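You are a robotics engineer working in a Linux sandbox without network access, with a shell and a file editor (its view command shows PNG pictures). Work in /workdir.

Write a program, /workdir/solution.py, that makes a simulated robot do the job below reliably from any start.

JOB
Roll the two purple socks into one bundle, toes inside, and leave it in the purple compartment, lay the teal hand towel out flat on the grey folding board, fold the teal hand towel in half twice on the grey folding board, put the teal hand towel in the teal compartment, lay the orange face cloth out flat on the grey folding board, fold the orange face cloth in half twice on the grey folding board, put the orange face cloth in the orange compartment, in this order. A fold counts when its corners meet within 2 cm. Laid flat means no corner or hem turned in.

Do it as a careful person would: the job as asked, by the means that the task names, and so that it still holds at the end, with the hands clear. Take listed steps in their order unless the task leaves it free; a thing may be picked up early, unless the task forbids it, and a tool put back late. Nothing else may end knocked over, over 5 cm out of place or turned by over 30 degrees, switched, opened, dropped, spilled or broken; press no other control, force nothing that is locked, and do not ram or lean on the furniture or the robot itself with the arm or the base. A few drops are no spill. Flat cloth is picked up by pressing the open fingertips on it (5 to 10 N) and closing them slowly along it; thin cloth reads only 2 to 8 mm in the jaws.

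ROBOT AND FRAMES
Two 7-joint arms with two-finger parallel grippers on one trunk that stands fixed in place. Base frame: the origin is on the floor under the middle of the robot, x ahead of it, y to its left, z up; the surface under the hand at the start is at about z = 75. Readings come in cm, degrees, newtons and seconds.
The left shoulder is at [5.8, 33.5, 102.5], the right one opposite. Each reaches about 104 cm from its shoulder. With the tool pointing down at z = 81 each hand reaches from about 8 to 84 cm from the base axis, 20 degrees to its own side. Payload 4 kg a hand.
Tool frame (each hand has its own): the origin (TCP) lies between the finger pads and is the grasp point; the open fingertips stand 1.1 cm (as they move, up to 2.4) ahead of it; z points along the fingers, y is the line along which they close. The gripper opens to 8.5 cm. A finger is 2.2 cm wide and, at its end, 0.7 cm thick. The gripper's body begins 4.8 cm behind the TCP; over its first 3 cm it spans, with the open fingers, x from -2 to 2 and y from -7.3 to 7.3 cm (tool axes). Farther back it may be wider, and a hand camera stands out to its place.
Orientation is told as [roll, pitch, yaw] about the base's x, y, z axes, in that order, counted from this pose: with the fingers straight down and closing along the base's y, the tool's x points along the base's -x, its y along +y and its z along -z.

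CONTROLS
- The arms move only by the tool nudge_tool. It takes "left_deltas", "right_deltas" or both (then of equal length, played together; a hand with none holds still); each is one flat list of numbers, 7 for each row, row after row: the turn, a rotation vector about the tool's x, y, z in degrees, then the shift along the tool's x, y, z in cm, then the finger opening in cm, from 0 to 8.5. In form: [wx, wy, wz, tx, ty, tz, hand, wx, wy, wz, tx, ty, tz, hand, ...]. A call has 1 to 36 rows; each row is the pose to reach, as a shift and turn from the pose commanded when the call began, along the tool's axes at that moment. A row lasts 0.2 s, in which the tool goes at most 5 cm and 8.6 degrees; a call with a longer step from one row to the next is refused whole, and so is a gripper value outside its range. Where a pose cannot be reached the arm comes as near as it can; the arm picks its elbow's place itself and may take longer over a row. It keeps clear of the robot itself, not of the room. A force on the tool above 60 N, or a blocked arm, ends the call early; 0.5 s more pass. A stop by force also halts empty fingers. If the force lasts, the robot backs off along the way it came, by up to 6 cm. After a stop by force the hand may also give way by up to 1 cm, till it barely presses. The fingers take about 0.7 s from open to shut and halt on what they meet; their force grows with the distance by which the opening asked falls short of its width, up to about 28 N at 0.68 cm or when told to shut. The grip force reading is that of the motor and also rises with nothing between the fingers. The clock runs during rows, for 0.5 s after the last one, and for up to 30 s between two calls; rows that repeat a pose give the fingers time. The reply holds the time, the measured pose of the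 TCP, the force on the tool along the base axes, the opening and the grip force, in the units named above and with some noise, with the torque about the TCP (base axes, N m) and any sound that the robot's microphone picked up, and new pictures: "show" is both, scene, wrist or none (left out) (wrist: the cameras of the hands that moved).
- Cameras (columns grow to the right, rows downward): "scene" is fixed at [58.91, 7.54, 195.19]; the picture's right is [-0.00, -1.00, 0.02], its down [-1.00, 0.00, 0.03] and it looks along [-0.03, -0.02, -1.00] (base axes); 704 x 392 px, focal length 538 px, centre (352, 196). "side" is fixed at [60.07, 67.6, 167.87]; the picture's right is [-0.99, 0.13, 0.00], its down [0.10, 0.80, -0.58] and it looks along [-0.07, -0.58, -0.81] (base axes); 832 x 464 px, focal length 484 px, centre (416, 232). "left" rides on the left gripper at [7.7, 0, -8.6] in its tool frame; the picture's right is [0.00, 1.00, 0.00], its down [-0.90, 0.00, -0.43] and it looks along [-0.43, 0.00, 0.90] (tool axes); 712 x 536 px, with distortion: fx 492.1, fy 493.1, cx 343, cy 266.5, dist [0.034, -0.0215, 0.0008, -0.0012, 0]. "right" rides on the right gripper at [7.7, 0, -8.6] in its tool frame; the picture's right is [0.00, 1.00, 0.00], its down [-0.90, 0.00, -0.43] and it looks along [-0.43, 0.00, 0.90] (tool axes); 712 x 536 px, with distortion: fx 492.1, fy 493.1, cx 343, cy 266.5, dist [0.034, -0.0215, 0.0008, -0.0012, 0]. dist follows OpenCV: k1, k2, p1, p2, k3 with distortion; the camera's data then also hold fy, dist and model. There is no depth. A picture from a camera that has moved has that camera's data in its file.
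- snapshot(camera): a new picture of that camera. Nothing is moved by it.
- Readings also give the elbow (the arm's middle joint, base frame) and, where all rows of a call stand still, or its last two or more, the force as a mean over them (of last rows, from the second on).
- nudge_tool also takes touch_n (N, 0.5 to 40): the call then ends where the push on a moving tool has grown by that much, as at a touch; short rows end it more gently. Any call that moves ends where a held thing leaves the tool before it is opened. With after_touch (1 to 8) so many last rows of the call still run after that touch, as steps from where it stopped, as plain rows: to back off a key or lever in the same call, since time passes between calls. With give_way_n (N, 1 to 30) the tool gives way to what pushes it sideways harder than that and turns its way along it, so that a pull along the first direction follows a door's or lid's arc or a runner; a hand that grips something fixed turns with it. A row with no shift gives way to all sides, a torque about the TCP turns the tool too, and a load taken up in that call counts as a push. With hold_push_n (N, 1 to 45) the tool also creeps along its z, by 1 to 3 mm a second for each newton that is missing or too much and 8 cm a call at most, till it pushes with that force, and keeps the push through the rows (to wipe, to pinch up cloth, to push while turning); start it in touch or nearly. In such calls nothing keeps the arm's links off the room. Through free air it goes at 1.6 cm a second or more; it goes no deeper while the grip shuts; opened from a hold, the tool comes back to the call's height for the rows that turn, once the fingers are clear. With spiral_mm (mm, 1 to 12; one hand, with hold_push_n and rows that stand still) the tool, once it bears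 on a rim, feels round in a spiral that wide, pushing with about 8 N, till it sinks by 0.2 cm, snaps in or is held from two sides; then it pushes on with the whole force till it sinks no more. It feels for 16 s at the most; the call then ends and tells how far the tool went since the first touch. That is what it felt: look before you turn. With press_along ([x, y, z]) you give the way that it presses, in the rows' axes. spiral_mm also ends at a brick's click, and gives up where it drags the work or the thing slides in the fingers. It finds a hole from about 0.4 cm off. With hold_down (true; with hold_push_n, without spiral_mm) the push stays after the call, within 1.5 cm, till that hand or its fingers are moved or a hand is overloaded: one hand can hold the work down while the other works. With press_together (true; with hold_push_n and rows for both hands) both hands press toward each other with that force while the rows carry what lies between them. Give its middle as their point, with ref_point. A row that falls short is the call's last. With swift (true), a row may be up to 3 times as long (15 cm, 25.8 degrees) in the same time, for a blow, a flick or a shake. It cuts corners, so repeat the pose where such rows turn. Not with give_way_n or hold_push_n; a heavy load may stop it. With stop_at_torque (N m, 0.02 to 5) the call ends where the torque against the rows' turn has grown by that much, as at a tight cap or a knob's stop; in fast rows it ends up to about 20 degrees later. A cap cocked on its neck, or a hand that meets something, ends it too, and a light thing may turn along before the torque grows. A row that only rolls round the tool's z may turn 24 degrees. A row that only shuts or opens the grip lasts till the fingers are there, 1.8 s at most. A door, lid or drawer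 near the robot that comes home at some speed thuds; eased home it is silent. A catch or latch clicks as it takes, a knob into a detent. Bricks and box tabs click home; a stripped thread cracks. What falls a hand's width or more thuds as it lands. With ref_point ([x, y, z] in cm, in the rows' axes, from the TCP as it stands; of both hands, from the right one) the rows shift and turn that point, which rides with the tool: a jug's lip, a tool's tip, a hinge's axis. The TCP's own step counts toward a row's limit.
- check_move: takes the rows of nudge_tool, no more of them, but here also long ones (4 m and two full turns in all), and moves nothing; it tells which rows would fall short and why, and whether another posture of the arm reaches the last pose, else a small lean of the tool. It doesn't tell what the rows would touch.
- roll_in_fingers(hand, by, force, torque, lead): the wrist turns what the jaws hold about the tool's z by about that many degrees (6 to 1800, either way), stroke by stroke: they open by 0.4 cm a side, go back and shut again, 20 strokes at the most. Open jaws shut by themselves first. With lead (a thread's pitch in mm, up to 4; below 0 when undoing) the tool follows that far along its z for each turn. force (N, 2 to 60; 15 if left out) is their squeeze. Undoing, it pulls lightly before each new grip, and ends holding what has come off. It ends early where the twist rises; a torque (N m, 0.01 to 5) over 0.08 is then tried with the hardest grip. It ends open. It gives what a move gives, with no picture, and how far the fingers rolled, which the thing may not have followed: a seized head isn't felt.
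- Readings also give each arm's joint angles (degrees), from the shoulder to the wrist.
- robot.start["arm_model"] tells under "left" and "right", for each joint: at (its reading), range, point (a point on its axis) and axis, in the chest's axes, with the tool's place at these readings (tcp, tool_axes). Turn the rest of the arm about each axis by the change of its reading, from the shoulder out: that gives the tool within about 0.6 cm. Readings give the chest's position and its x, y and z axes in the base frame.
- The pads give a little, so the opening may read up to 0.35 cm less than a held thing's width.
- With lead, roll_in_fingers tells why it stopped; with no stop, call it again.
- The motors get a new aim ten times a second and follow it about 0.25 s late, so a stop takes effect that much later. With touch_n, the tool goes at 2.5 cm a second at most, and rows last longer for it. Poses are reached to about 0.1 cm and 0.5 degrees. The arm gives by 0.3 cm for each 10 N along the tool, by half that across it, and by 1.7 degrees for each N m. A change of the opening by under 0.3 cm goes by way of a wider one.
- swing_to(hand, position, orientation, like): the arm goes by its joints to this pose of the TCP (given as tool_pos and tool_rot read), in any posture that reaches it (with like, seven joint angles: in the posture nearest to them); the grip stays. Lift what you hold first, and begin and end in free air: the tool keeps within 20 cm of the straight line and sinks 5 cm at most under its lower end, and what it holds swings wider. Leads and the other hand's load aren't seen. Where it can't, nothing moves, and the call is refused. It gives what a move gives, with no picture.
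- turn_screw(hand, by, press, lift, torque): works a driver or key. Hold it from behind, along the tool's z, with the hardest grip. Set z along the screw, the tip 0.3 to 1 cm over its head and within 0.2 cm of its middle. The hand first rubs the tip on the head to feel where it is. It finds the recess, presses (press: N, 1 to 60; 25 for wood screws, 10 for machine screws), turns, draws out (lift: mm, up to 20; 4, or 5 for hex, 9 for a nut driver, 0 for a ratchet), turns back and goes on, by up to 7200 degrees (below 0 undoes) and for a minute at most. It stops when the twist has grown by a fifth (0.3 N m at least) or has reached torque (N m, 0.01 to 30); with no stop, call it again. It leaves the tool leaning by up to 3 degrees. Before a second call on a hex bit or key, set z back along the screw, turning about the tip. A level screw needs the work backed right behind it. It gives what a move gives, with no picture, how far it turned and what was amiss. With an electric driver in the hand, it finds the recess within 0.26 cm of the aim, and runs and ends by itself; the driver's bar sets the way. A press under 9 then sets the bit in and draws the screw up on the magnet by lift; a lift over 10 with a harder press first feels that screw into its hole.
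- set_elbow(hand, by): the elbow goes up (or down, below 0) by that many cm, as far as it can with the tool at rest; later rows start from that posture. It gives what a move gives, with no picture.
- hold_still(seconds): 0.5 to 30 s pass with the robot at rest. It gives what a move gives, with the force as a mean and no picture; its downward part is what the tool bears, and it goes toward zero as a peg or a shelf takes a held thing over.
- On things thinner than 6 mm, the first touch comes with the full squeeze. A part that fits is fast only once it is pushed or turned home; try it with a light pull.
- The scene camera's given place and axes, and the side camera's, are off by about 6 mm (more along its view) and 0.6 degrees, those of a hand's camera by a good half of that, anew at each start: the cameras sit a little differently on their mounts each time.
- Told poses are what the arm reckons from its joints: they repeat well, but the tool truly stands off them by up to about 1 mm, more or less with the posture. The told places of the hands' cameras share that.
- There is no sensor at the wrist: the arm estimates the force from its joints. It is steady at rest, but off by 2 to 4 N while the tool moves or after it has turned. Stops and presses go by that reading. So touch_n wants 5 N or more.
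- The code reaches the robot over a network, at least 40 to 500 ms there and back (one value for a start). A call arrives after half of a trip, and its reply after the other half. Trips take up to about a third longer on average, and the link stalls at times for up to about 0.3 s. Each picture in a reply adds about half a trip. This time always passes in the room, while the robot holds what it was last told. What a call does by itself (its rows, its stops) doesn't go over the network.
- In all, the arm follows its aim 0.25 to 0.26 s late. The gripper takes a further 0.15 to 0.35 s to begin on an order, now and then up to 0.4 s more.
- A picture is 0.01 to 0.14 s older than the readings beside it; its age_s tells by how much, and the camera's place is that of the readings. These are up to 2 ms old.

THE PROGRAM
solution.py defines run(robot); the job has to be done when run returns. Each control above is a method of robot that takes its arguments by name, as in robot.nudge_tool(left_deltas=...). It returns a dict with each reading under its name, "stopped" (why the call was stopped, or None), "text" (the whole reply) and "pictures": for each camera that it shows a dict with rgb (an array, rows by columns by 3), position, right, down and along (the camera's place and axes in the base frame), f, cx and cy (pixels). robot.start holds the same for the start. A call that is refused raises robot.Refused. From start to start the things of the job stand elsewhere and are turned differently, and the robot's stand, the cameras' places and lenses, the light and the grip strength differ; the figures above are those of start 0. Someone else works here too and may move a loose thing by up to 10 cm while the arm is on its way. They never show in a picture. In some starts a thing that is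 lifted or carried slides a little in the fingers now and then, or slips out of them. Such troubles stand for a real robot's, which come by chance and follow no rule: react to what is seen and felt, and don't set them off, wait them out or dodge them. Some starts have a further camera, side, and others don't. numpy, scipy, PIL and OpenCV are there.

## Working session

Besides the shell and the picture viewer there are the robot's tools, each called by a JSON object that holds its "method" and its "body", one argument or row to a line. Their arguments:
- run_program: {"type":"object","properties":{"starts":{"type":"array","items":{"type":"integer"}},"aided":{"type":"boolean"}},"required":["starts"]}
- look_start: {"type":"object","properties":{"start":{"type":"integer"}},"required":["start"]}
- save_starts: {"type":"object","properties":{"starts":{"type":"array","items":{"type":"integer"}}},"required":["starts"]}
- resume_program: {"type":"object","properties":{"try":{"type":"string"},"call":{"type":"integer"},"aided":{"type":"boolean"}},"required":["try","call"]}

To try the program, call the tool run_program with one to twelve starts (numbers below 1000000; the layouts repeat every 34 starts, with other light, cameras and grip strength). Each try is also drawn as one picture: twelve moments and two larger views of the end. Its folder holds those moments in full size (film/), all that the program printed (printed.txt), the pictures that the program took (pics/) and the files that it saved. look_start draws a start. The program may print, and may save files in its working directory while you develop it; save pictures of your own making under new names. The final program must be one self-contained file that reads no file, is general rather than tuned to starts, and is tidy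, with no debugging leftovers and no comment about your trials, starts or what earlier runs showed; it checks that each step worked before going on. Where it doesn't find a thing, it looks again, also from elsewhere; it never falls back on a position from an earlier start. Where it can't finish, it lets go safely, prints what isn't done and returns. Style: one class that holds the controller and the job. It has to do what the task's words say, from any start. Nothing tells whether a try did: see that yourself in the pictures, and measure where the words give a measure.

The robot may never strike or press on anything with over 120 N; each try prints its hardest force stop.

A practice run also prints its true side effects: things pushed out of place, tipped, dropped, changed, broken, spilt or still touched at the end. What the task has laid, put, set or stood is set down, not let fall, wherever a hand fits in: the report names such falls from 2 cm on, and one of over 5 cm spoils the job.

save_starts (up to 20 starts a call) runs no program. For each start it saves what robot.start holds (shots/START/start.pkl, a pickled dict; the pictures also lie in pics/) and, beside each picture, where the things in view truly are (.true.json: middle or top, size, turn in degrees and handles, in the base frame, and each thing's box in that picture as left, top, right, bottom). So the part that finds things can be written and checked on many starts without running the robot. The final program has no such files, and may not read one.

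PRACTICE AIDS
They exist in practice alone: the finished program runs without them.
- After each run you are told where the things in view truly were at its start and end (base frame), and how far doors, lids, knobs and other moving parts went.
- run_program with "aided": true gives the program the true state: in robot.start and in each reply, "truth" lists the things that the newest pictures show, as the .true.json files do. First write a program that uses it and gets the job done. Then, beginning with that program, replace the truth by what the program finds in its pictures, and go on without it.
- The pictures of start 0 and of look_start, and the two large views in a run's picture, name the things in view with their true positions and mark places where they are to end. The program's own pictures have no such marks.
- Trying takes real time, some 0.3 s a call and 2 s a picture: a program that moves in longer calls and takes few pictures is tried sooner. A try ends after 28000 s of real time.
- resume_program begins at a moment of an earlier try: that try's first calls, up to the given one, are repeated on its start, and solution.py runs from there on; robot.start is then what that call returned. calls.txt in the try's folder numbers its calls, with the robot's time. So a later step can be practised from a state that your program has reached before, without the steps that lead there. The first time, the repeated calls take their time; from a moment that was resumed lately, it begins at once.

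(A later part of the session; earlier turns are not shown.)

```bash
cd /workdir/dev; cat dev.py e8.py e10.py
```

```text
import time, json, traceback
NAMES = {'teal': 'teal hand towel', 'orange': 'orange face cloth', 'purple': 'purple sock'}
class Dev(Job):
    def __init__(s, robot):
        s.t0 = time.time(); s.f = open('log.txt', 'w'); s.j = open('data.jsonl', 'w'); s.k = 0; s.n = 0; s.tr = {}; s.what = 'purple'; s.fresh = False; s.stage = ''
        super().__init__(robot)
        s.keep(robot.start)
    def keep(s, r):
        new = {}
        for t in r.get('truth') or []:
            new.setdefault(t['name'] + ('T' if 'top' in t else ''), []).append(t)
        s.tr.update(new)
    def L(s, p): return (np.array(p, float) - s.origin) @ s.axes
    def true(s): return [dict(c=np.round(s.L(t['own_corners']), 2).tolist(), open=t['lies_open'], top=round(t['top_z'] - s.origin[2], 2)) for t in s.tr.get(NAMES[s.what], [])]
    def log(s, *a):
        with np.printoptions(precision=1, suppress=True, linewidth=250):
            print('[%5.1f %4d #%d]' % (s.state['clock'], time.time() - s.t0, s.n), *a, file=s.f, flush=True)
    def record(s, tag, **kw):
        T = s.true(); print(json.dumps(dict(tag=tag, stage=s.stage, what=s.what, k=s.k, n=s.n, true=T, P=getattr(s, 'P', None), **kw), default=lambda x: np.asarray(x).tolist()), file=s.j, flush=True)
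        for t in T: s.log('TRUE', tag, 'd%d' % s.k, np.round(t['c'], 1).tolist(), 'open', t['open'], 'top %.1f' % t['top'])
    def note(s, tag, *a):
        s.log('NOTE', tag, *a)
        if tag == 'first' and s.true(): c = np.array(s.true()[0]['c'])[s.order]; s.log('F1ERR', (c[3] - c[0])[:2], (c[2] - c[1])[:2], 'true', c[[0, 3, 1, 2], :2].ravel())
        if tag == 'second' and s.true(): c = np.array(s.true()[0]['c'])[s.order][[1, 2, 3, 0]]; s.log('F2ERR', (c[1:] - c[0])[:, :2].ravel(), 'spread %.2f' % spreadof(c), 'true', c[:, :2].ravel())
        if tag in ('put', 'pinched', 'hanging'):
            for c, p in s.state['pictures'].items(): s.save(s.stage + tag + '_' + c, p['rgb'])
            s.record(tag, tips={h: s.tip(h) for h in HANDS}, opening={h: s.state[h + '_opening'] for h in HANDS})
    def call(s, name, **args):
        r = super().call(name, **args); s.n += 1; s.keep(r)
        hs = [h for h in HANDS if h + '_deltas' in args or args.get('hand') == h]
        o = [' .', name[:5], ','.join(k for k in args if not k.endswith('deltas'))]
        for h in hs:
            o += [len(args.get(h + '_deltas', [])) // 7, h[0], s.pos(h), 'F', np.round(r[h + '_force']).astype(int), 'o%.2f' % r[h + '_opening'], 'j', ','.join('%d' % j for j in r[h + '_joint angles'])]
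        s.log(*o)
        for l in r['text'].split('\n'):
            if l and not l.startswith(('stops so far', 'left_', 'right_', 'clock', 'chest', 'left joints', 'right joints', 'taken')): s.log('   !', l[:170])
        return r
    def save(s, tag, rgb, ext='jpg'):
        s.k += 1; cv2.imwrite('d%03d_%s.%s' % (s.k, tag, ext), np.ascontiguousarray(rgb[:, :, ::-1]))
    def save_plan(s, tag, v=0):
        s.ks = int(np.clip((64 - v - 27) / CELL, 0, 1280 - 540)); cv2.imwrite('c%03d.png' % (s.k + 1), np.clip(s.crease * 100, 0, 255).astype('u1')[:, s.ks:s.ks + 540])
        j = int(np.clip((64 - v - 27) / CELL, 0, 1280 - 540))
        s.save(s.stage + tag, (np.clip(np.exp(s.plan) * 128, 1, 255) * s.seen[..., None]).astype('u1')[:, j:j + 540], 'png'); s.record(tag, col=j)
    def look(s, *a, **k): super().look(*a, **k); s.save_plan('look')
    def look_at(s, hand, target, *a, **k): super().look_at(hand, target, *a, **k); s.save_plan('at', target[1])
    def moved(s, *a):
        m = super().moved(*a)
        if m: s.log('MOVED'); s.save_plan('moved', s.tip(a[0][0])[1])
        return m
    def pinch(s, *a, **k):
        ok = super().pinch(*a, **k)
        if not ok:
            s.log('PINCH FAILED')
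            for c, p in s.state['pictures'].items(): s.save('failed_' + c, p['rgb'])
        return ok
    def pick_pair(s, colour, mask):
        p = super().pick_pair(colour, mask)
        if p: s.log('pair', p[0]['place'][:2], '%.2f' % p[0]['merit'], p[0]['held'], p[1]['place'][:2], '%.2f' % p[1]['merit'], p[1]['held'], p[2]); s.record('pair', pair=[p[0]['place'], p[1]['place']], edge=p[2], held=s.last_held, missed=s.missed)
        return p
    def survey(s):
        super().survey()
        b = s.tr.get('grey folding boardT', [None])[0]
        s.log('SURVEY score %.2f' % s.spot_score, 'fit', np.round(s.fitted.x, 2).tolist(), 'rms %.3f' % np.sqrt(np.mean(s.fitted.fun[12:] ** 2)), len(s.fitted.fun))
        if b: s.log('BOARD ERR', np.round(s.L(b['top']), 2).tolist(), round(wrap(b['yaw'] + 90 - heading(s.axes[:, 0])), 2))
    def find_sorter(s):
        super().find_sorter()
        for c, k in s.bins.items(): s.log('BIN', c, k.mean(0)[:2], k[:, :2].ravel())
    def clear(s):
        s.pinch({'left': (vec(0, 10, .3), attitude(0), 5.5, 0 * UP), 'right': (vec(7, -10, .3), attitude(0), 5.5, 0 * UP)})
        s.move({'left': [(vec(-4, 14, 30), attitude(20, 10, 0)), (vec(-4, 66, 30), attitude(60, 20, 45)), (None, None, 5), (), ()], 'right': [(vec(-6, -18, 26), attitude(0, 10, 0)), (vec(-12, -70, 26), attitude(-30)), (None, None, 5), (), ()]})
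def true_corners(s): return np.array(s.true()[0]['c'])
def spreadof(c): return np.linalg.norm(c[:, None, :2] - c[None, :, :2], axis=-1).max()
def true_corners(s): return np.array(s.true()[0]['c'])
def spreadof(c): return np.linalg.norm(c[:, None, :2] - c[None, :, :2], axis=-1).max()
def draw(rng):
    c = lambda *a: a[rng.integers(len(a))]
    d = c(3.0, 3.6)
    return dict(lead=c(.5, 1.0), second=dict(depth=d, cant=8, short=round(d - c(1.4, 2.0), 1), aside=c(2.2, 3.5, 5.5)), push=c(2, 3), spot=c(2, 3),
                stow=dict(depth=c(2.4, 3.2), width=8.5, push=5, open=c(5.5, 4)), accept=4)
class Full(Dev):
    def stack_socks(s): s.stage = 'stack'; return super().stack_socks()
    def roll_socks(s, *a): s.stage = 'roll'; return super().roll_socks(*a)
    def stow_socks(s, *a): s.stage = 'sstow'; return super().stow_socks(*a)
    def put_cloth_away(s, colour): s.what = colour; s.log('CLOTH', colour); super().put_cloth_away(colour); s.log('DONE', colour)
    def fetch(s, colour): s.stage = 'fetch'; super().fetch(colour); s.stage = 'flat'
    def flatten(s, colour):
        s.stage = 'flat'; s.P = draw(s.rng); K = super().flatten(colour); s.log('FLAT', colour, 'P', s.P)
        if s.true(): c0 = true_corners(s); s.order = [int(np.argmin(np.linalg.norm(c0 - k, axis=1))) for k in K]
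        return K
    def fold_first(s, *a): s.stage = 'f1'; return super().fold_first(*a)
    def fold_second(s, *a): s.stage = 'f2'; return super().fold_second(*a)
    def stroke(s, strokes, z): s.record('stroke', strokes=strokes); s.log('STROKE', {h: np.round(x[1][:2], 1).tolist() for h, x in strokes.items()}); super().stroke(strokes, z)
    def stow_cloth(s, colour, stay):
        s.stage = 'stow'; ok = super().stow_cloth(colour, stay)
        if s.true(): c = true_corners(s)[s.order][[1, 2, 3, 0]]; s.log('STOWERR', ok, (c[1:] - c[0])[:, :2].ravel(), 'spread %.2f' % spreadof(c), 'at', c[0])
        return ok
    def call(s, name, **args):
        if s.state['clock'] > 1500: raise GaveUp('practice time limit')
        return super().call(name, **args)
def run(robot):
    s = Full(robot); s.rng = np.random.default_rng(int(abs(robot.start['pictures']['scene']['position'][1]) * 100))
    try: s.run(); s.log('END')
    except Exception: s.log(traceback.format_exc())
def draw(rng):
    c = lambda *a: a[rng.integers(len(a))]
    return dict(second=dict(aside=c(3.0, 4.5)), push=c(2, 3))
def draw_stow(rng):
    c = lambda *a: a[rng.integers(len(a))]
    kind = c('A', 'A', 'end', 'end', 'diag')
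    if kind == 'A': return dict(kind=kind, depth=c(3.2, 4.4), tilt=c(0, -25), height=c(1.0, 2.0), open=c(4.5, 8.5), finish='none', aside=0)
    return dict(kind=kind, depth=c(4.4, 5.4) + (kind == 'diag'), tilt=c(0, 20), height=c(1.6, 2.6), open=4.5, finish=c('none', 'sweep'), aside=c(1.5, 3.2))
class Full(Dev):
    def tc(s): return true_corners(s)[s.order] * [1, 1, 0]
    def stroke(s, strokes, z): s.record('stroke', strokes=strokes); s.log('STROKE', {h: np.round(x[2][:2], 1).tolist() for h, x in strokes.items()}); super().stroke(strokes, z)
    def note(s, tag, *a):
        if tag in ('first', 'second'): s.record(tag, est=a[0], gap=a[1])
        super().note(tag, *a)
    def fold_first(s, *a): s.stage = 'f1'; return super().fold_first(*a)
    def fold_second(s, *a): s.stage = 'f2'; return super().fold_second(*a)
    def carry(s, colour, W, packet):
        hand, out = 'right', facing(packet, 1); diagonal = -unit(out.sum(0)); rim = outline(s.cloth(colour)); corner = rim[np.argmin(rim @ diagonal)]
        corner = (corner + s.top_corner(s.cloth(colour), corner, -diagonal)) / 2
        if W['kind'] == 'A':
            inward = diagonal; spot, yaw = corner + W['depth'] * inward, wrap(heading(inward), -150, 180)
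            grip = (at(spot, 0.2), attitude(yaw), OPEN, 0.7 * inward); spot = spot + 0.7 * inward
        else:
            inward = -out[1] if W['kind'] == 'end' else diagonal
            edge = corner - W['aside'] * out[0] if W['kind'] == 'end' else corner
            edge = edge - inward * max(0, np.max((edge - rim[np.linalg.norm(rim - edge, axis=1) < 2.5]) @ inward, initial=0) - 0.2)
            yaw = wrap(heading(inward) + 90, -150, 180)
            grip = s.edge_grip(edge, inward, yaw, W['depth'], 7); spot = edge + W['depth'] * inward
        tail = packet[3] - spot
        s.record('before', W=W, spot=spot, packet=packet)
        if not s.pinch({hand: grip}):
            s.let_go([hand], 6); return False
        s.note('pinched'); hang = length(tail); swerve = wrap(heading(tail) - heading(inward))
        lifting = [at(spot + f * tail, z * hang) for f, z in ((0.02, 0.25), (0.2, 0.6), (0.5, 0.9))] + [at(spot + 0.6 * tail, hang + 3)]
        s.move({hand: [s.fit(hand, p, attitude(yaw)) for p in lifting] + [()]}, step=2.3, show='both' if s.rng.random() < .3 else None); s.note('hanging')
        twist = wrap(180 - heading(out[0])); goal = vec(-11, -13, 0) + turn(UP, twist) @ (spot - packet[1]); tail = turn(UP, twist) @ tail; e = unit(tail)
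        axes = attitude(yaw + twist + (0.7 * swerve if W['kind'] != 'end' else 0)); last = tilt(heading(inward) + twist, W['tilt']) @ axes
        path = [(at(goal + tail, hang + 3), axes), (at(goal + tail, hang + 0.5), axes), (at(goal + 0.5 * tail, 0.75 * hang), axes), (at(goal + 0.22 * tail, 0.42 * hang + 1), last),
                (at(goal + 0.06 * tail, W['height'] + 1.3), last), (at(goal, W['height']), last)]
        s.move({hand: [s.fit(hand, *p) for p in path] + [()]}, step=2, show='wrist'); s.note('put'); s.record('goal', goal=goal, twist=twist)
        p, z = s.pos(hand), s.rot(hand)[:, 2]; back = -turn(UP, twist) @ inward
        rest = [(p - 3 * z,), (p - 3 * z + 4 * UP,)]
        if W['finish'] == 'sweep':
            q = s.fit(hand, at(goal + 4.0 * back, 2.7), axes, W['open']); rest = [q, (q[0] + 0.5 * back + 2 * UP,), (q[0] + 6 * UP,)]
        s.move({hand: [(p, None, W['open']), (), (), ()] + rest}, step=2.2)
        return True
    def see(s, colour):
        s.look_at('right', vec(-9, -10, 0), 1.6, 36); c = s.tc(); s.log('PACKET', (c[[2, 3, 0]] - c[1])[:, :2].ravel(), 'spread %.2f' % spreadof(c))
        m = s.cloth(colour)
        return None if m is None or not s.has_size(m, colour, (.5, .5)) else box(m)
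    def cycle(s, colour, rng):
        s.stage = 'flat'; s.P = draw(rng); K = s.flat = s.flatten(colour); s.log('FLAT', colour, 'P', s.P)
        s.order = [int(np.argmin(np.linalg.norm(true_corners(s) - k, axis=1))) for k in K]
        if len(set(s.order)) < 4: s.shake_out(colour, s.cloth(colour)); return
        if s.fold(colour, K, 1) > 6 or spreadof(s.tc()) > 4: return
        packet = box(s.cloth(colour)); s.stage = 'stow'; bad = 0
        while s.state['clock'] < s.limit:
            s.carry(colour, draw_stow(rng), packet)
            packet = s.see(colour); s.record('after')
            if packet is None or spreadof(s.tc()) > 5.5: return
            c = s.tc()[[1, 2, 3, 0]]
            shift = min((vec(a, b, 0) for a in np.arange(-4, 4.1, .25) for b in np.arange(-4, 0.6, .25)), key=lambda d: widest(c + np.outer(DRAG_OUT, d)) + .1 * length(d))
            if widest(c) > 2 and widest(c + np.outer(DRAG_OUT, shift)) < widest(c) - .7:
                s.stroke({'right': (c[3], facing(packet, 1), shift)}, 1.9); packet = s.see(colour); s.record('stroked')
                if packet is None: return
            bad = bad + 1 if spreadof(s.tc()) > 3.2 else 0
            if bad > 1 and s.state['clock'] < s.limit - 250: return
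    def call(s, name, **args):
        if s.state['clock'] > s.limit + 45: raise GaveUp('practice time limit')
        return super().call(name, **args)
def run(robot):
    s = Full(robot); s.limit = 800; rng = s.rng = np.random.default_rng(int(abs(robot.start['pictures']['scene']['position'][1]) * 100))
    try:
        s.survey(); s.find_sorter(); s.clear(); colour = s.what = 'teal' if rng.random() < .5 else 'orange'
        s.P = draw(rng); s.stage = 'fetch'; s.fetch(colour)
        while s.state['clock'] < s.limit: s.cycle(colour, rng)
        s.log('END')
    except Exception: s.log(traceback.format_exc())
```

```bash
cd /workdir/dev; cat ana7.py; python3 ana7.py stow 013 | cut -c1-250; ls /workdir; ls /workdir/runs 2>/dev/null | head -3
```

```text
import sys,json,glob,numpy as np
from ana3 import episodes,spread,f
mode=sys.argv[1]; rows=[]
for d,E in episodes(sys.argv[2:]):
    P=E[1]['P']; name=d[-2:]+E[0]['what'][0]+'%03d'%E[0]['k']; b=E[0]['c']   # order: near right, far right, far left, near left
    T=[x for x in E if x['stage']==mode]; rel=lambda c:''.join(f((c[j]-c[0])[:2]) for j in (1,2,3))
    if mode=='f1':
        print(name,'p%d'%P['push'],' | '.join('L'+f((x['c'][2]-x['c'][3])[:2])+'R'+f((x['c'][1]-x['c'][0])[:2])+'~%.1f'%np.abs(np.diff(np.reshape(x['est'],(2,2,2)),axis=1)[:,0]-(x['c'][[2,1]]-x['c'][[3,0]])[:,:2]).max() for x in T if x['tag']=='first'),'' if any(x['stage']=='f2' for x in E) else 'ABORT')
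    if mode=='f2' and T:
        print(name,P['second']['aside'],'p%d'%P['push'],['%.1f'%x['opening']['left'] for x in T if x['tag']=='put'],' | '.join(rel(x['c'])+' =%.1f ~%.1f'%(spread(x['c']),x['gap']) if x['tag']=='second' else 'S'+f(list(x['strokes'].values())[0][2][:2]) for x in T if x['tag'] in('second','stroke')))
    if mode=='stow':
        for i,x in enumerate(T):
            if x['tag']!='before': continue
            S=[]
            for y in T[i+1:]:
                if y['tag']=='before': break
                S.append(y)
            t={y['tag']:y for y in S}; W=x['W']; h='right'
            if 'after' not in t or 'put' not in t: rows.append((W['kind'],9,9,9,name,'unfinished')); continue
            hung=int((t['hanging']['c'][:,2]>t['hanging']['tips'][h][2]-4).sum())
            rows.append((W['kind'],W['depth'],W['aside'],W['tilt'],'h%.1f w%.1f %s'%(W['height'],W['open'],W['finish'][0]),name[:3]+'%03d'%x['k'],'o%.1f %.1f n%d'%(t['pinched']['opening'][h],t['put']['opening'][h],hung),'%.1f'%spread(x['c']),'%.1f'%spread(t['pinched']['c']),'%.1f'%spread(t['put']['c']),'=%.1f'%spread(t['after']['c']),rel(t['after']['c']),'S %.1f'%spread(t['stroked']['c']) if 'stroked' in t else ''))
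for r in sorted(rows,key=lambda r:str(r[:5])): print(*r)
A 3.2 0 -25 h1.0 w4.5 n 67t034 o1.5 1.1 n4 3.2 2.1 2.1 =2.1 ( 1.8, 0.7)( 1.2,-1.0)( 1.8,-1.0) 
A 3.2 0 -25 h1.0 w4.5 n 70o042 o1.4 1.4 n4 3.6 3.2 3.3 =4.5 (-0.4,-1.6)(-2.6, 1.0)(-1.8, 2.7) S 4.3
A 3.2 0 -25 h1.0 w8.5 n 71o052 o1.8 1.7 n4 1.5 1.9 2.1 =1.4 (-0.7,-0.7)(-0.5,-1.3)( 0.1,-0.7) 
A 3.2 0 -25 h2.0 w4.5 n 70o036 o2.1 1.1 n4 2.7 1.8 2.5 =3.0 ( 0.3,-1.5)(-1.2,-0.3)(-0.7, 1.3) S 3.6
A 3.2 0 -25 h2.0 w8.5 n 67t037 o1.3 1.2 n4 2.1 2.2 2.2 =3.6 ( 2.6,-0.7)( 2.0,-2.4)( 2.6,-2.5) 
A 3.2 0 -25 h2.0 w8.5 n 69t049 o2.7 1.1 n4 1.8 1.5 0.6 =1.2 ( 1.0,-0.6)( 0.9,-0.6)( 0.6,-0.4) 
A 3.2 0 0 h1.0 w4.5 n 77t020 o1.4 1.3 n4 4.2 2.6 2.6 =4.2 ( 0.3,-2.9)( 1.0,-3.6)(-0.0,-4.2) 
A 3.2 0 0 h2.0 w8.5 n 78o034 o1.6 1.4 n4 2.0 1.9 3.3 =3.5 (-3.2,-1.2)(-3.5,-0.5)(-3.4,-0.4) 
A 4.4 0 -25 h1.0 w4.5 n 74t015 o1.6 1.5 n3 2.7 2.5 20.1 =21.8 (-15.4,-14.2)(-14.6,-15.3)(-15.7,-15.1) 
A 4.4 0 -25 h1.0 w4.5 n 76o049 o1.6 1.6 n4 3.9 3.1 2.6 =4.3 (-0.8,-3.0)(-0.9,-4.2)(-1.1,-2.3) 
A 4.4 0 -25 h1.0 w8.5 n 78o015 o1.4 1.3 n3 1.4 1.9 13.6 =15.1 (-7.8,-12.3)(-7.6,-13.1)(-7.8,-11.5) 
A 4.4 0 -25 h2.0 w4.5 n 69t052 o2.0 1.9 n4 1.2 1.7 2.6 =2.7 ( 0.8,-0.5)( 0.8,-1.0)( 1.7,-2.1) 
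A 4.4 0 -25 h2.0 w4.5 n 73o062 o1.5 1.2 n3 1.6 2.8 14.4 =15.1 (-7.9,-12.8)(-8.4,-12.5)(-9.3,-11.9) 
A 4.4 0 -25 h2.0 w8.5 n 71o055 o2.0 1.9 n4 1.4 2.4 2.6 =1.8 (-0.7,-0.7)(-0.2,-1.8)( 0.4,-1.3) 
A 4.4 0 0 h1.0 w4.5 n 75t016 o1.2 1.1 n3 1.5 2.5 22.5 =23.0 (-17.3,-14.2)(-16.9,-15.4)(-17.0,-15.5) 
A 4.4 0 0 h1.0 w4.5 n 77t017 o1.8 1.4 n4 3.2 3.2 4.2 =4.2 ( 0.8,-3.2)( 1.5,-3.9)( 0.3,-3.7) 
A 4.4 0 0 h2.0 w4.5 n 68o025 o2.3 1.6 n4 1.7 1.7 2.0 =1.5 (-0.1,-0.4)( 0.5,-0.5)( 0.1, 0.9) 
A 4.4 0 0 h2.0 w4.5 n 71o049 o1.9 1.6 n4 1.4 1.9 1.8 =1.5 (-0.2,-1.1)(-0.4,-1.5)(-0.1, 0.0) 
diag 5.4 1.5 20 h1.6 w4.5 n 75t035 o0.8 0.7 n3 1.9 4.6 18.9 =21.4 (-17.3,-8.6)(-18.1,-9.2)(-19.4,-8.9) 
diag 5.4 3.2 0 h1.6 w4.5 n 78o037 o0.8 0.8 n3 3.5 3.3 2.7 =6.1 (-3.6,-4.9)(-5.1,-3.1)(-5.1,-2.9) 
diag 5.4 3.2 0 h2.6 w4.5 n 66o063 o1.0 1.0 n4 2.4 2.3 2.2 =2.7 ( 0.8,-2.6)( 0.8,-2.5)( 0.5,-1.3) 
diag 6.4 1.5 0 h1.6 w4.5 n 71o060 o3.2 1.1 n4 1.8 1.9 2.1 =2.4 ( 0.3,-1.2)( 1.0,-2.2)( 1.3,-0.8) 
diag 6.4 1.5 20 h2.6 w4.5 s 71o044 o0.9 0.9 n4 1.5 1.0 1.0 =1.4 (-0.4,-0.9)(-0.7,-1.2)(-1.0, 0.0) 
diag 6.4 3.2 0 h2.6 w4.5 n 76o017 o0.9 0.8 n4 2.3 1.7 1.8 =2.5 (-0.6,-2.4)(-0.8,-2.4)(-1.9,-0.3) 
end 4.4 1.5 0 h1.6 w4.5 n 70o016 o1.0 1.0 n3 1.5 3.8 7.8 =9.3 (-6.6,-6.5)(-6.7,-5.5)(-8.1,-2.5) 
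end 4.4 3.2 0 h1.6 w4.5 n 74t041 o1.5 1.4 n3 1.3 2.4 12.1 =14.0 (-2.2,-12.9)(-3.6,-13.5)(-4.0,-13.3) 
end 4.4 3.2 0 h1.6 w4.5 n 76o020 o0.9 0.8 n3 2.5 3.1 6.7 =7.4 (-5.8,-2.2)(-6.3,-1.9)(-7.4, 0.7) 
end 4.4 3.2 0 h1.6 w4.5 s 69t021 o0.8 0.8 n3 2.1 4.5 18.4 =20.8 (-15.9,-10.6)(-17.1,-11.1)(-18.6,-9.3) 
end 4.4 3.2 20 h1.6 w4.5 n 70o050 o0.9 0.7 n3 2.8 4.2 7.0 =8.0 (-3.8,-1.1)(-8.0,-0.8)(-7.4, 1.1) 
end 4.4 3.2 20 h1.6 w4.5 s 66o029 o1.0 1.0 n3 2.2 3.6 8.5 =9.7 (-8.0,-4.4)(-8.6,-4.4)(-9.3,-1.2) 
end 4.4 3.2 20 h2.6 w4.5 s 76o052 o0.4 0.3 n2 4.3 3.1 6.1 =7.0 (-0.2,-2.6)(-4.6, 1.1)(-5.2, 2.4) 
end 5.4 1.5 0 h1.6 w4.5 s 73o044 o1.1 1.0 n3 1.7 1.4 9.5 =11.7 (-8.0,-8.2)(-8.6,-8.0)(-9.6,-5.2) 
end 5.4 1.5 0 h2.6 w4.5 s 70o046 o1.0 0.9 n4 4.3 3.5 3.7 =4.0 (-1.2,-1.2)(-3.1, 0.5)(-2.4, 2.6) S 2.8
end 5.4 1.5 20 h1.6 w4.5 s 66o025 o1.1 0.9 n4 1.1 0.6 3.8 =3.0 (-2.1,-0.2)(-2.3,-0.2)(-2.7, 1.2) S 2.2
end 5.4 3.2 0 h1.6 w4.5 n 71o018 o1.1 1.0 n3 2.3 4.0 8.6 =9.7 (-8.8,-2.6)(-9.1,-3.3)(-9.7,-0.4) 
end 5.4 3.2 0 h1.6 w4.5 s 67t017 o0.9 0.9 n4 1.2 2.0 10.7 =14.1 (-7.6,-11.0)(-8.2,-11.5)(-9.3,-10.2) 
end 5.4 3.2 20 h1.6 w4.5 n 68o028 o1.1 1.0 n3 1.5 6.0 7.6 =8.9 (-8.0,-3.8)(-7.6,-3.6)(-8.0,-1.1) 
end 5.4 3.2 20 h1.6 w4.5 s 76o044 o1.0 0.9 n4 1.8 2.0 1.6 =3.9 (-0.8,-2.7)(-1.2,-3.7)(-1.2,-2.4) 
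__pycache__
dev
pics
runs
shots
solution.py
start0
003_start16
004_start16
004_start3
```

View /workdir/start0/pics/000_side.png

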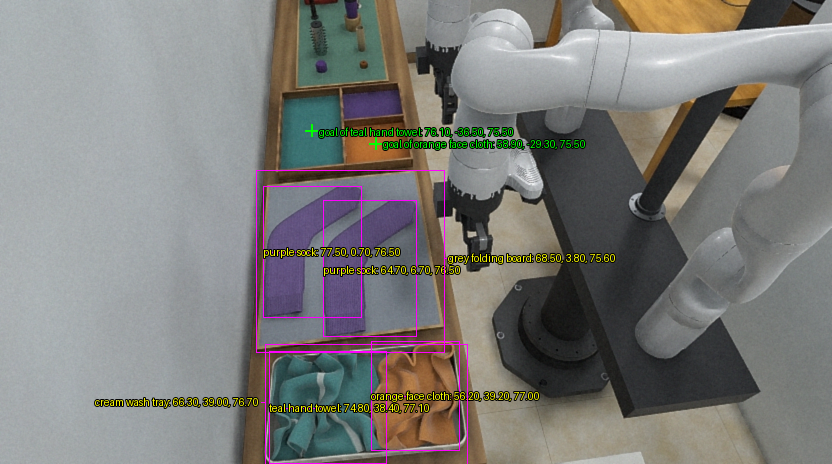

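```bash
cd /workdir/dev; python3 ana7.py f1 013 | cut -c1-220; python3 ana7.py f2 013 | cut -c1-220; cat ana3.py | head -20; cat crop3.py
```

```text
66o018 p2 L(-1.4,-1.3)R( 1.1,-0.7)~0.2 | L(-0.6,-0.7)R( 0.4,-0.7)~0.7 
66o055 p2 L(-0.3,-1.7)R( 0.1,-0.9)~1.0 | L(-0.3,-1.6)R(-0.5,-1.0)~0.5 | L(-0.3,-1.6)R( 0.4,-1.1)~0.3 
67t010 p2 L( 1.3,-0.6)R(-0.3,-0.7)~0.1 | L( 0.5,-0.8)R(-0.3,-0.7)~0.1 
67t026 p3 L( 0.6,-0.9)R( 2.0,-1.2)~0.3 | L( 0.6,-0.9)R( 1.8,-1.1)~0.7 | L( 0.6,-0.9)R( 1.5,-1.0)~0.8 
67t050 p3 L( 0.8, 0.0)R( 0.0,-0.2)~0.7 | L( 0.1,-1.0)R(-0.1,-0.3)~0.6 
68o017 p3 L( 0.8,-1.1)R(-0.0,-0.4)~0.3 | L(-0.3,-1.0)R(-0.0,-0.4)~0.2 
68o055 p3  ABORT
69t011 p3 L( 1.9,-0.8)R( 1.5,-0.7)~0.2 | L( 1.4,-1.0)R( 0.8,-0.4)~0.5 | L( 1.5,-0.8)R( 0.9,-0.8)~0.5 | L( 0.9,-0.9)R( 0.9,-0.8)~0.8 
69t042 p3 L( 0.8,-1.2)R( 1.5,-1.1)~0.3 | L( 0.8,-1.2)R( 1.3,-1.2)~0.6 | L( 0.8,-1.2)R( 0.8,-1.1)~0.7 
70o008 p3 L( 1.2, 0.1)R( 1.6,-0.5)~1.1 | L( 0.4,-0.1)R( 1.2,-0.7)~1.2 | L( 0.3,-0.6)R( 0.7,-1.0)~1.1 
70o029 p2 L(-2.5,-1.3)R(-4.6,-0.1)~1.1 | L(-2.0,-0.9)R(-1.4,-0.6)~1.8 
70o058 p3 L(-1.0,-1.3)R( 1.8,-1.2)~0.4 | L(-1.0,-1.2)R( 0.9,-1.0)~1.0 
71o008 p2 L( 0.4,-0.2)R( 0.2,-0.7)~0.5 | L(-0.7,-1.3)R( 0.3,-0.7)~0.3 | L(-0.4,-0.8)R( 0.2,-0.7)~1.5 | L(-0.4,-0.7)R( 0.3,-0.6)~1.1 | L(-0.4,-0.6)R( 0.2,-0.6)~1.5 
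71o039 p3 L(-0.3,-0.7)R( 0.0,-0.6)~0.8 
73o018 p3  ABORT
73o037 p2 L( 1.4,-0.3)R( 0.3,-0.9)~0.2 | L(-0.2,-1.0)R( 0.3,-0.9)~0.2 
73o053 p2 L( 2.0,-1.0)R( 1.2,-1.2)~0.2 | L( 0.1,-1.5)R( 0.2,-0.6)~1.3 | L( 1.6,-0.7)R( 0.2,-0.5)~0.5 | L( 0.3,-1.2)R( 0.2,-0.5)~0.7 
74t008 p2 L( 0.7,-1.0)R( 1.9,-1.6)~0.3 | L( 0.7,-1.0)R( 1.2,-1.3)~0.7 | L( 0.7,-1.0)R( 0.8,-1.1)~0.6 
74t034 p3 L( 0.5,-0.9)R( 0.7,-0.8)~0.4 | L(-0.9,-1.9)R( 0.7,-0.8)~0.4 | L( 0.0,-1.2)R( 0.7,-0.8)~0.3 
75t009 p2 L( 1.4,-1.1)R( 0.4,-0.9)~0.2 | L( 0.3,-1.3)R( 0.4,-0.9)~0.7 
75t028 p2 L( 0.9,-0.9)R( 2.3,-0.7)~0.3 | L( 0.3,-1.0)R( 1.8,-1.0)~0.8 | L( 0.4,-1.0)R( 1.0,-1.2)~0.7 
76o010 p2 L(-0.2,-1.1)R(-0.4,-1.1)~0.4 | L(-0.2,-1.1)R(-0.2,-0.7)~0.4 
76o037 p3 L(-0.5,-1.1)R( 1.0,-0.2)~2.1 | L(-1.3,-1.1)R( 0.3,-0.7)~0.8 | L(-0.7,-0.6)R( 0.3,-0.7)~0.6 
77t008 p3 L( 2.1,-1.4)R( 2.6,-1.2)~1.3 | L( 0.2,-1.6)R( 1.6,-1.3)~0.9 | L(-0.4,-1.5)R( 1.2,-1.3)~0.8 | L( 1.0,-1.0)R( 1.2,-1.3)~0.9 
77t040 p2  ABORT
78o008 p3 L(-0.6,-3.1)R( 0.7,-0.0)~2.9 | L(-2.0,-1.8)R( 0.6,-0.8)~0.7 | L(-0.5,-1.1)R( 0.4,-0.3)~0.5 
78o027 p3 L(-0.1,-1.0)R( 0.7, 0.4)~1.3 | L(-1.2,-3.3)R( 1.4,-2.9)~0.5 | L(-0.8,-2.1)R( 0.6,-1.9)~1.3 
78o052 p2 L(-0.7,-1.4)R( 0.1,-0.9)~0.5 
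66o018 3.0 p2 ['0.7'] ( 0.1,-0.9)(-0.2,-1.4)(-0.3,-0.5) =1.4 ~1.5 | S( 0.4, 0.6) | ( 0.2,-0.6)( 0.0,-0.8)( 0.1, 0.3) =1.1 ~1.2
66o055 3.0 p2 ['0.5'] ( 0.3,-1.1)( 0.3, 0.3)(-0.1, 1.5) =2.6 ~2.5 | S( 0.5,-2.0) | ( 0.8,-2.3)( 1.1,-1.9)( 0.5,-0.9) =2.4 ~2.4
67t010 4.5 p2 ['0.5'] (-0.5,-0.7)(-0.5,-1.1)(-1.5, 0.3) =1.7 ~1.9 | S( 1.4,-0.2) | (-0.4,-0.7)(-0.5,-1.1)(-0.9, 0.0) =1.2 ~1.2
67t026 4.5 p3 ['0.6'] ( 1.5,-1.1)( 0.5,-2.5)(-0.3,-1.0) =2.5 ~2.1 | S( 1.8, 0.4) | ( 2.6,-1.2)( 2.0,-2.5)( 1.9,-1.2) =3.2 ~1.5
67t050 4.5 p3 ['0.6'] (-1.0,-0.4)(-0.5,-1.2)(-0.6,-0.2) =1.3 ~1.5 | S( 0.6, 0.6)
68o017 4.5 p3 ['0.8'] (-0.1,-0.5)( 0.3,-1.6)(-0.2,-0.3) =1.6 ~1.9 | S( 0.6, 0.8) | (-0.1,-0.5)( 0.5,-0.4)( 0.2, 1.1) =1.6 ~1.7 | S( 0.2,-1.0) | (-0.0,-0.9)( 0.9,-1.4)( 0.6,-0.3) =1.7 ~1.4
69t011 4.5 p3 ['0.7'] ( 1.0,-0.8)( 1.0,-2.1)(-0.5,-1.0) =2.3 ~2.1 | S( 1.3, 0.9) | ( 1.5,-1.0)( 1.9,-2.1)( 0.8,-1.2) =2.8 ~1.8 | S( 0.1, 1.2) | ( 1.6,-1.0)( 1.3,-1.2)( 0.0, 0.4) =2.1 ~1.7
69t042 4.5 p3 ['0.6'] ( 1.0,-1.2)( 1.0,-1.5)( 0.2,-1.4) =1.8 ~1.1
70o008 3.0 p3 ['0.8'] ( 0.5,-1.0)( 0.8,-1.7)( 0.6,-0.7) =1.9 ~1.8 | S( 0.4, 0.8) | ( 0.4,-0.7)( 0.9,-0.9)( 0.6, 0.6) =1.5 ~1.5
70o029 3.0 p2 ['0.7'] (-1.5,-0.6)(-2.0,-0.1)( 0.5, 0.3) =2.5 ~2.1 | S(-1.4, 0.4) | (-1.8,-0.5)(-2.7, 0.0)(-1.4, 0.9) =2.7 ~1.7
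70o058 4.5 p3 ['0.7'] ( 0.9,-1.3)( 0.1,-2.0)( 0.7,-1.2) =2.0 ~1.8 | S( 0.0, 0.8)
71o008 4.5 p2 ['0.7'] (-0.2,-0.7)(-0.4,-1.6)(-1.7, 0.3) =2.3 ~2.2 | S( 1.8, 0.2) | ( 1.0,-0.8)( 1.5,-1.8)( 0.5,-0.1) =2.3 ~1.7
71o039 3.0 p3 ['0.6'] (-0.6,-0.7)(-0.7,-1.2)(-0.5, 0.3) =1.5 ~1.4
73o037 3.0 p2 ['0.7'] ( 0.4,-0.9)(-0.2,-1.1)(-0.1, 0.7) =1.8 ~1.5 | S( 0.4,-0.4) | ( 0.6,-1.2)( 0.0,-1.5)( 0.3, 0.2) =1.7 ~1.6
73o053 3.0 p2 ['0.6'] ( 0.3,-0.7)( 0.0,-0.5)(-0.9, 0.6) =1.8 ~1.6 | S( 1.4,-0.3) | ( 1.1,-1.1)( 1.1,-1.0)( 0.5,-0.3) =1.6 ~0.8
74t008 3.0 p2 ['0.8'] ( 1.0,-1.0)( 1.2,-2.4)( 0.3,-1.7) =2.7 ~1.5
74t034 3.0 p3 ['0.7'] ( 0.6,-0.7)( 0.2,-1.3)( 0.4,-0.8) =1.3 ~1.4
75t009 3.0 p2 ['0.6'] ( 0.3,-0.9)(-0.2,-1.1)(-1.0,-0.4) =1.4 ~2.0 | S( 1.6, 0.3) | ( 0.9,-1.0)( 0.8,-1.3)( 0.7,-0.6) =1.5 ~1.1
75t028 3.0 p2 ['0.6'] ( 1.0,-1.3)( 0.9,-1.7)( 0.3,-1.1) =1.9 ~1.1
76o010 4.5 p2 ['0.7'] (-0.3,-1.2)(-0.5,-1.7)(-0.4,-0.4) =1.8 ~1.9 | S( 0.6, 0.8) | (-0.3,-1.2)(-0.6,-1.5)(-0.9, 0.8) =2.3 ~1.8
76o037 4.5 p3 ['0.7'] ( 0.1,-0.6)( 0.5,-1.7)( 0.8,-0.0) =1.8 ~2.1
77t008 4.5 p3 ['0.7'] ( 1.4,-1.3)( 1.3,-1.3)(-0.1, 0.2) =2.1 ~2.4 | S( 1.2,-1.0) | ( 1.5,-1.6)( 2.2,-2.3)( 1.1,-1.4) =3.2 ~1.6
78o008 3.0 p3 ['0.7'] ( 0.1,-0.5)( 0.7,-1.2)( 0.3,-0.1) =1.4 ~1.4
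78o027 3.0 p3 ['0.7'] ( 0.6,-1.9)( 0.5,-1.7)( 1.0,-1.4) =2.0 ~0.8
78o052 4.5 p2 ['0.7'] (-0.0,-1.0)(-0.0,-1.0)( 0.7,-0.6) =1.0 ~1.1
import sys,json,glob,numpy as np
np.set_printoptions(precision=1,suppress=True,linewidth=220,sign=' ')
def episodes(runs):
    for d in sorted(sum([glob.glob('/workdir/runs/%s_start*'%r) for r in runs],[])):
        R=[r for r in map(json.loads,open(d+'/data.jsonl')) if len(r['true'])==1]
        for i,r in enumerate(R):
            if r['stage']=='f1' and R[i-1]['stage']=='flat':
                c=np.array(R[i-1]['true'][0]['c']); o=[np.argmax(c[:,:2]@w) for w in ((-1,-1),(1,-1),(1,1),(-1,1))]
                E=[R[i-1]]
                for x in R[i:]:
                    if x['stage'] in('flat','fetch'): break
                    E.append(x)
                for x in E: x['c']=np.array(x['true'][0]['c'])[o]
                yield d,E
def spread(c): return np.linalg.norm(c[:,None,:2]-c[None,:,:2],axis=-1).max()
f=lambda a:'('+','.join('%4.1f'%x for x in a)+')'
if __name__=='__main__':
  for d,E in episodes(sys.argv[2:]):
    P=E[0]['P']; name=d[-2:]+E[0]['what'][0]+'%03d'%E[0]['k']; T=[x for x in E if x['stage']==sys.argv[1]]
    if not T: continue
import sys,json,cv2,numpy as np,glob
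# crop3.py RUN SUFFIX HALF SCALE COLS [first last]: plan crops round the true corners
run,suf,half,sc,cols=sys.argv[1],sys.argv[2],int(sys.argv[3]),float(sys.argv[4]),int(sys.argv[5]); ims=[]
for d in sorted(glob.glob('../runs/%s_start*'%run)):
  for r in map(json.loads,open(d+'/data.jsonl')):
    if 'col' not in r or not r['true'] or r['stage']+r['tag']!=suf: continue
    k=r['k']; im=cv2.imread(glob.glob(d+'/d%03d_*'%k)[0]); c=np.array(r['true'][0]['c'])
    P=np.stack([(64-c[:,1])*10-r['col'],(24-c[:,0])*10],1); m=np.median(P,0)+[half*.35,-half*.35]
    M=np.array([[sc,0,sc*(half-m[0])],[0,sc,sc*(half-m[1])]]); o=cv2.warpAffine(im,M,(int(2*half*sc),)*2,flags=cv2.INTER_CUBIC)
    o=np.clip(o*1.4,0,255).astype('u1')
    for i,j in enumerate(np.argsort(c[:,2])): cv2.circle(o,tuple((M@[*P[j],1]).astype(int).tolist()),3,[(0,0,255),(0,255,0),(255,0,0),(255,0,255)][i],-1)
    cv2.putText(o,d.split('start')[-1]+':%d'%k,(2,14),0,.5,(0,255,255),1); ims.append(o)
print(len(ims)); ims=ims[int(sys.argv[6]):int(sys.argv[7])] if len(sys.argv)>6 else ims
while len(ims)%cols: ims.append(ims[0]*0)
cv2.imwrite('/workdir/pics/m.jpg',np.vstack([np.hstack(ims[i:i+cols]) for i in range(0,len(ims),cols)]),[1,92])
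```

```bash
cd /workdir/dev; python3 crop3.py 013 f2at 85 1.5 7 0 28
```

```text
41
```

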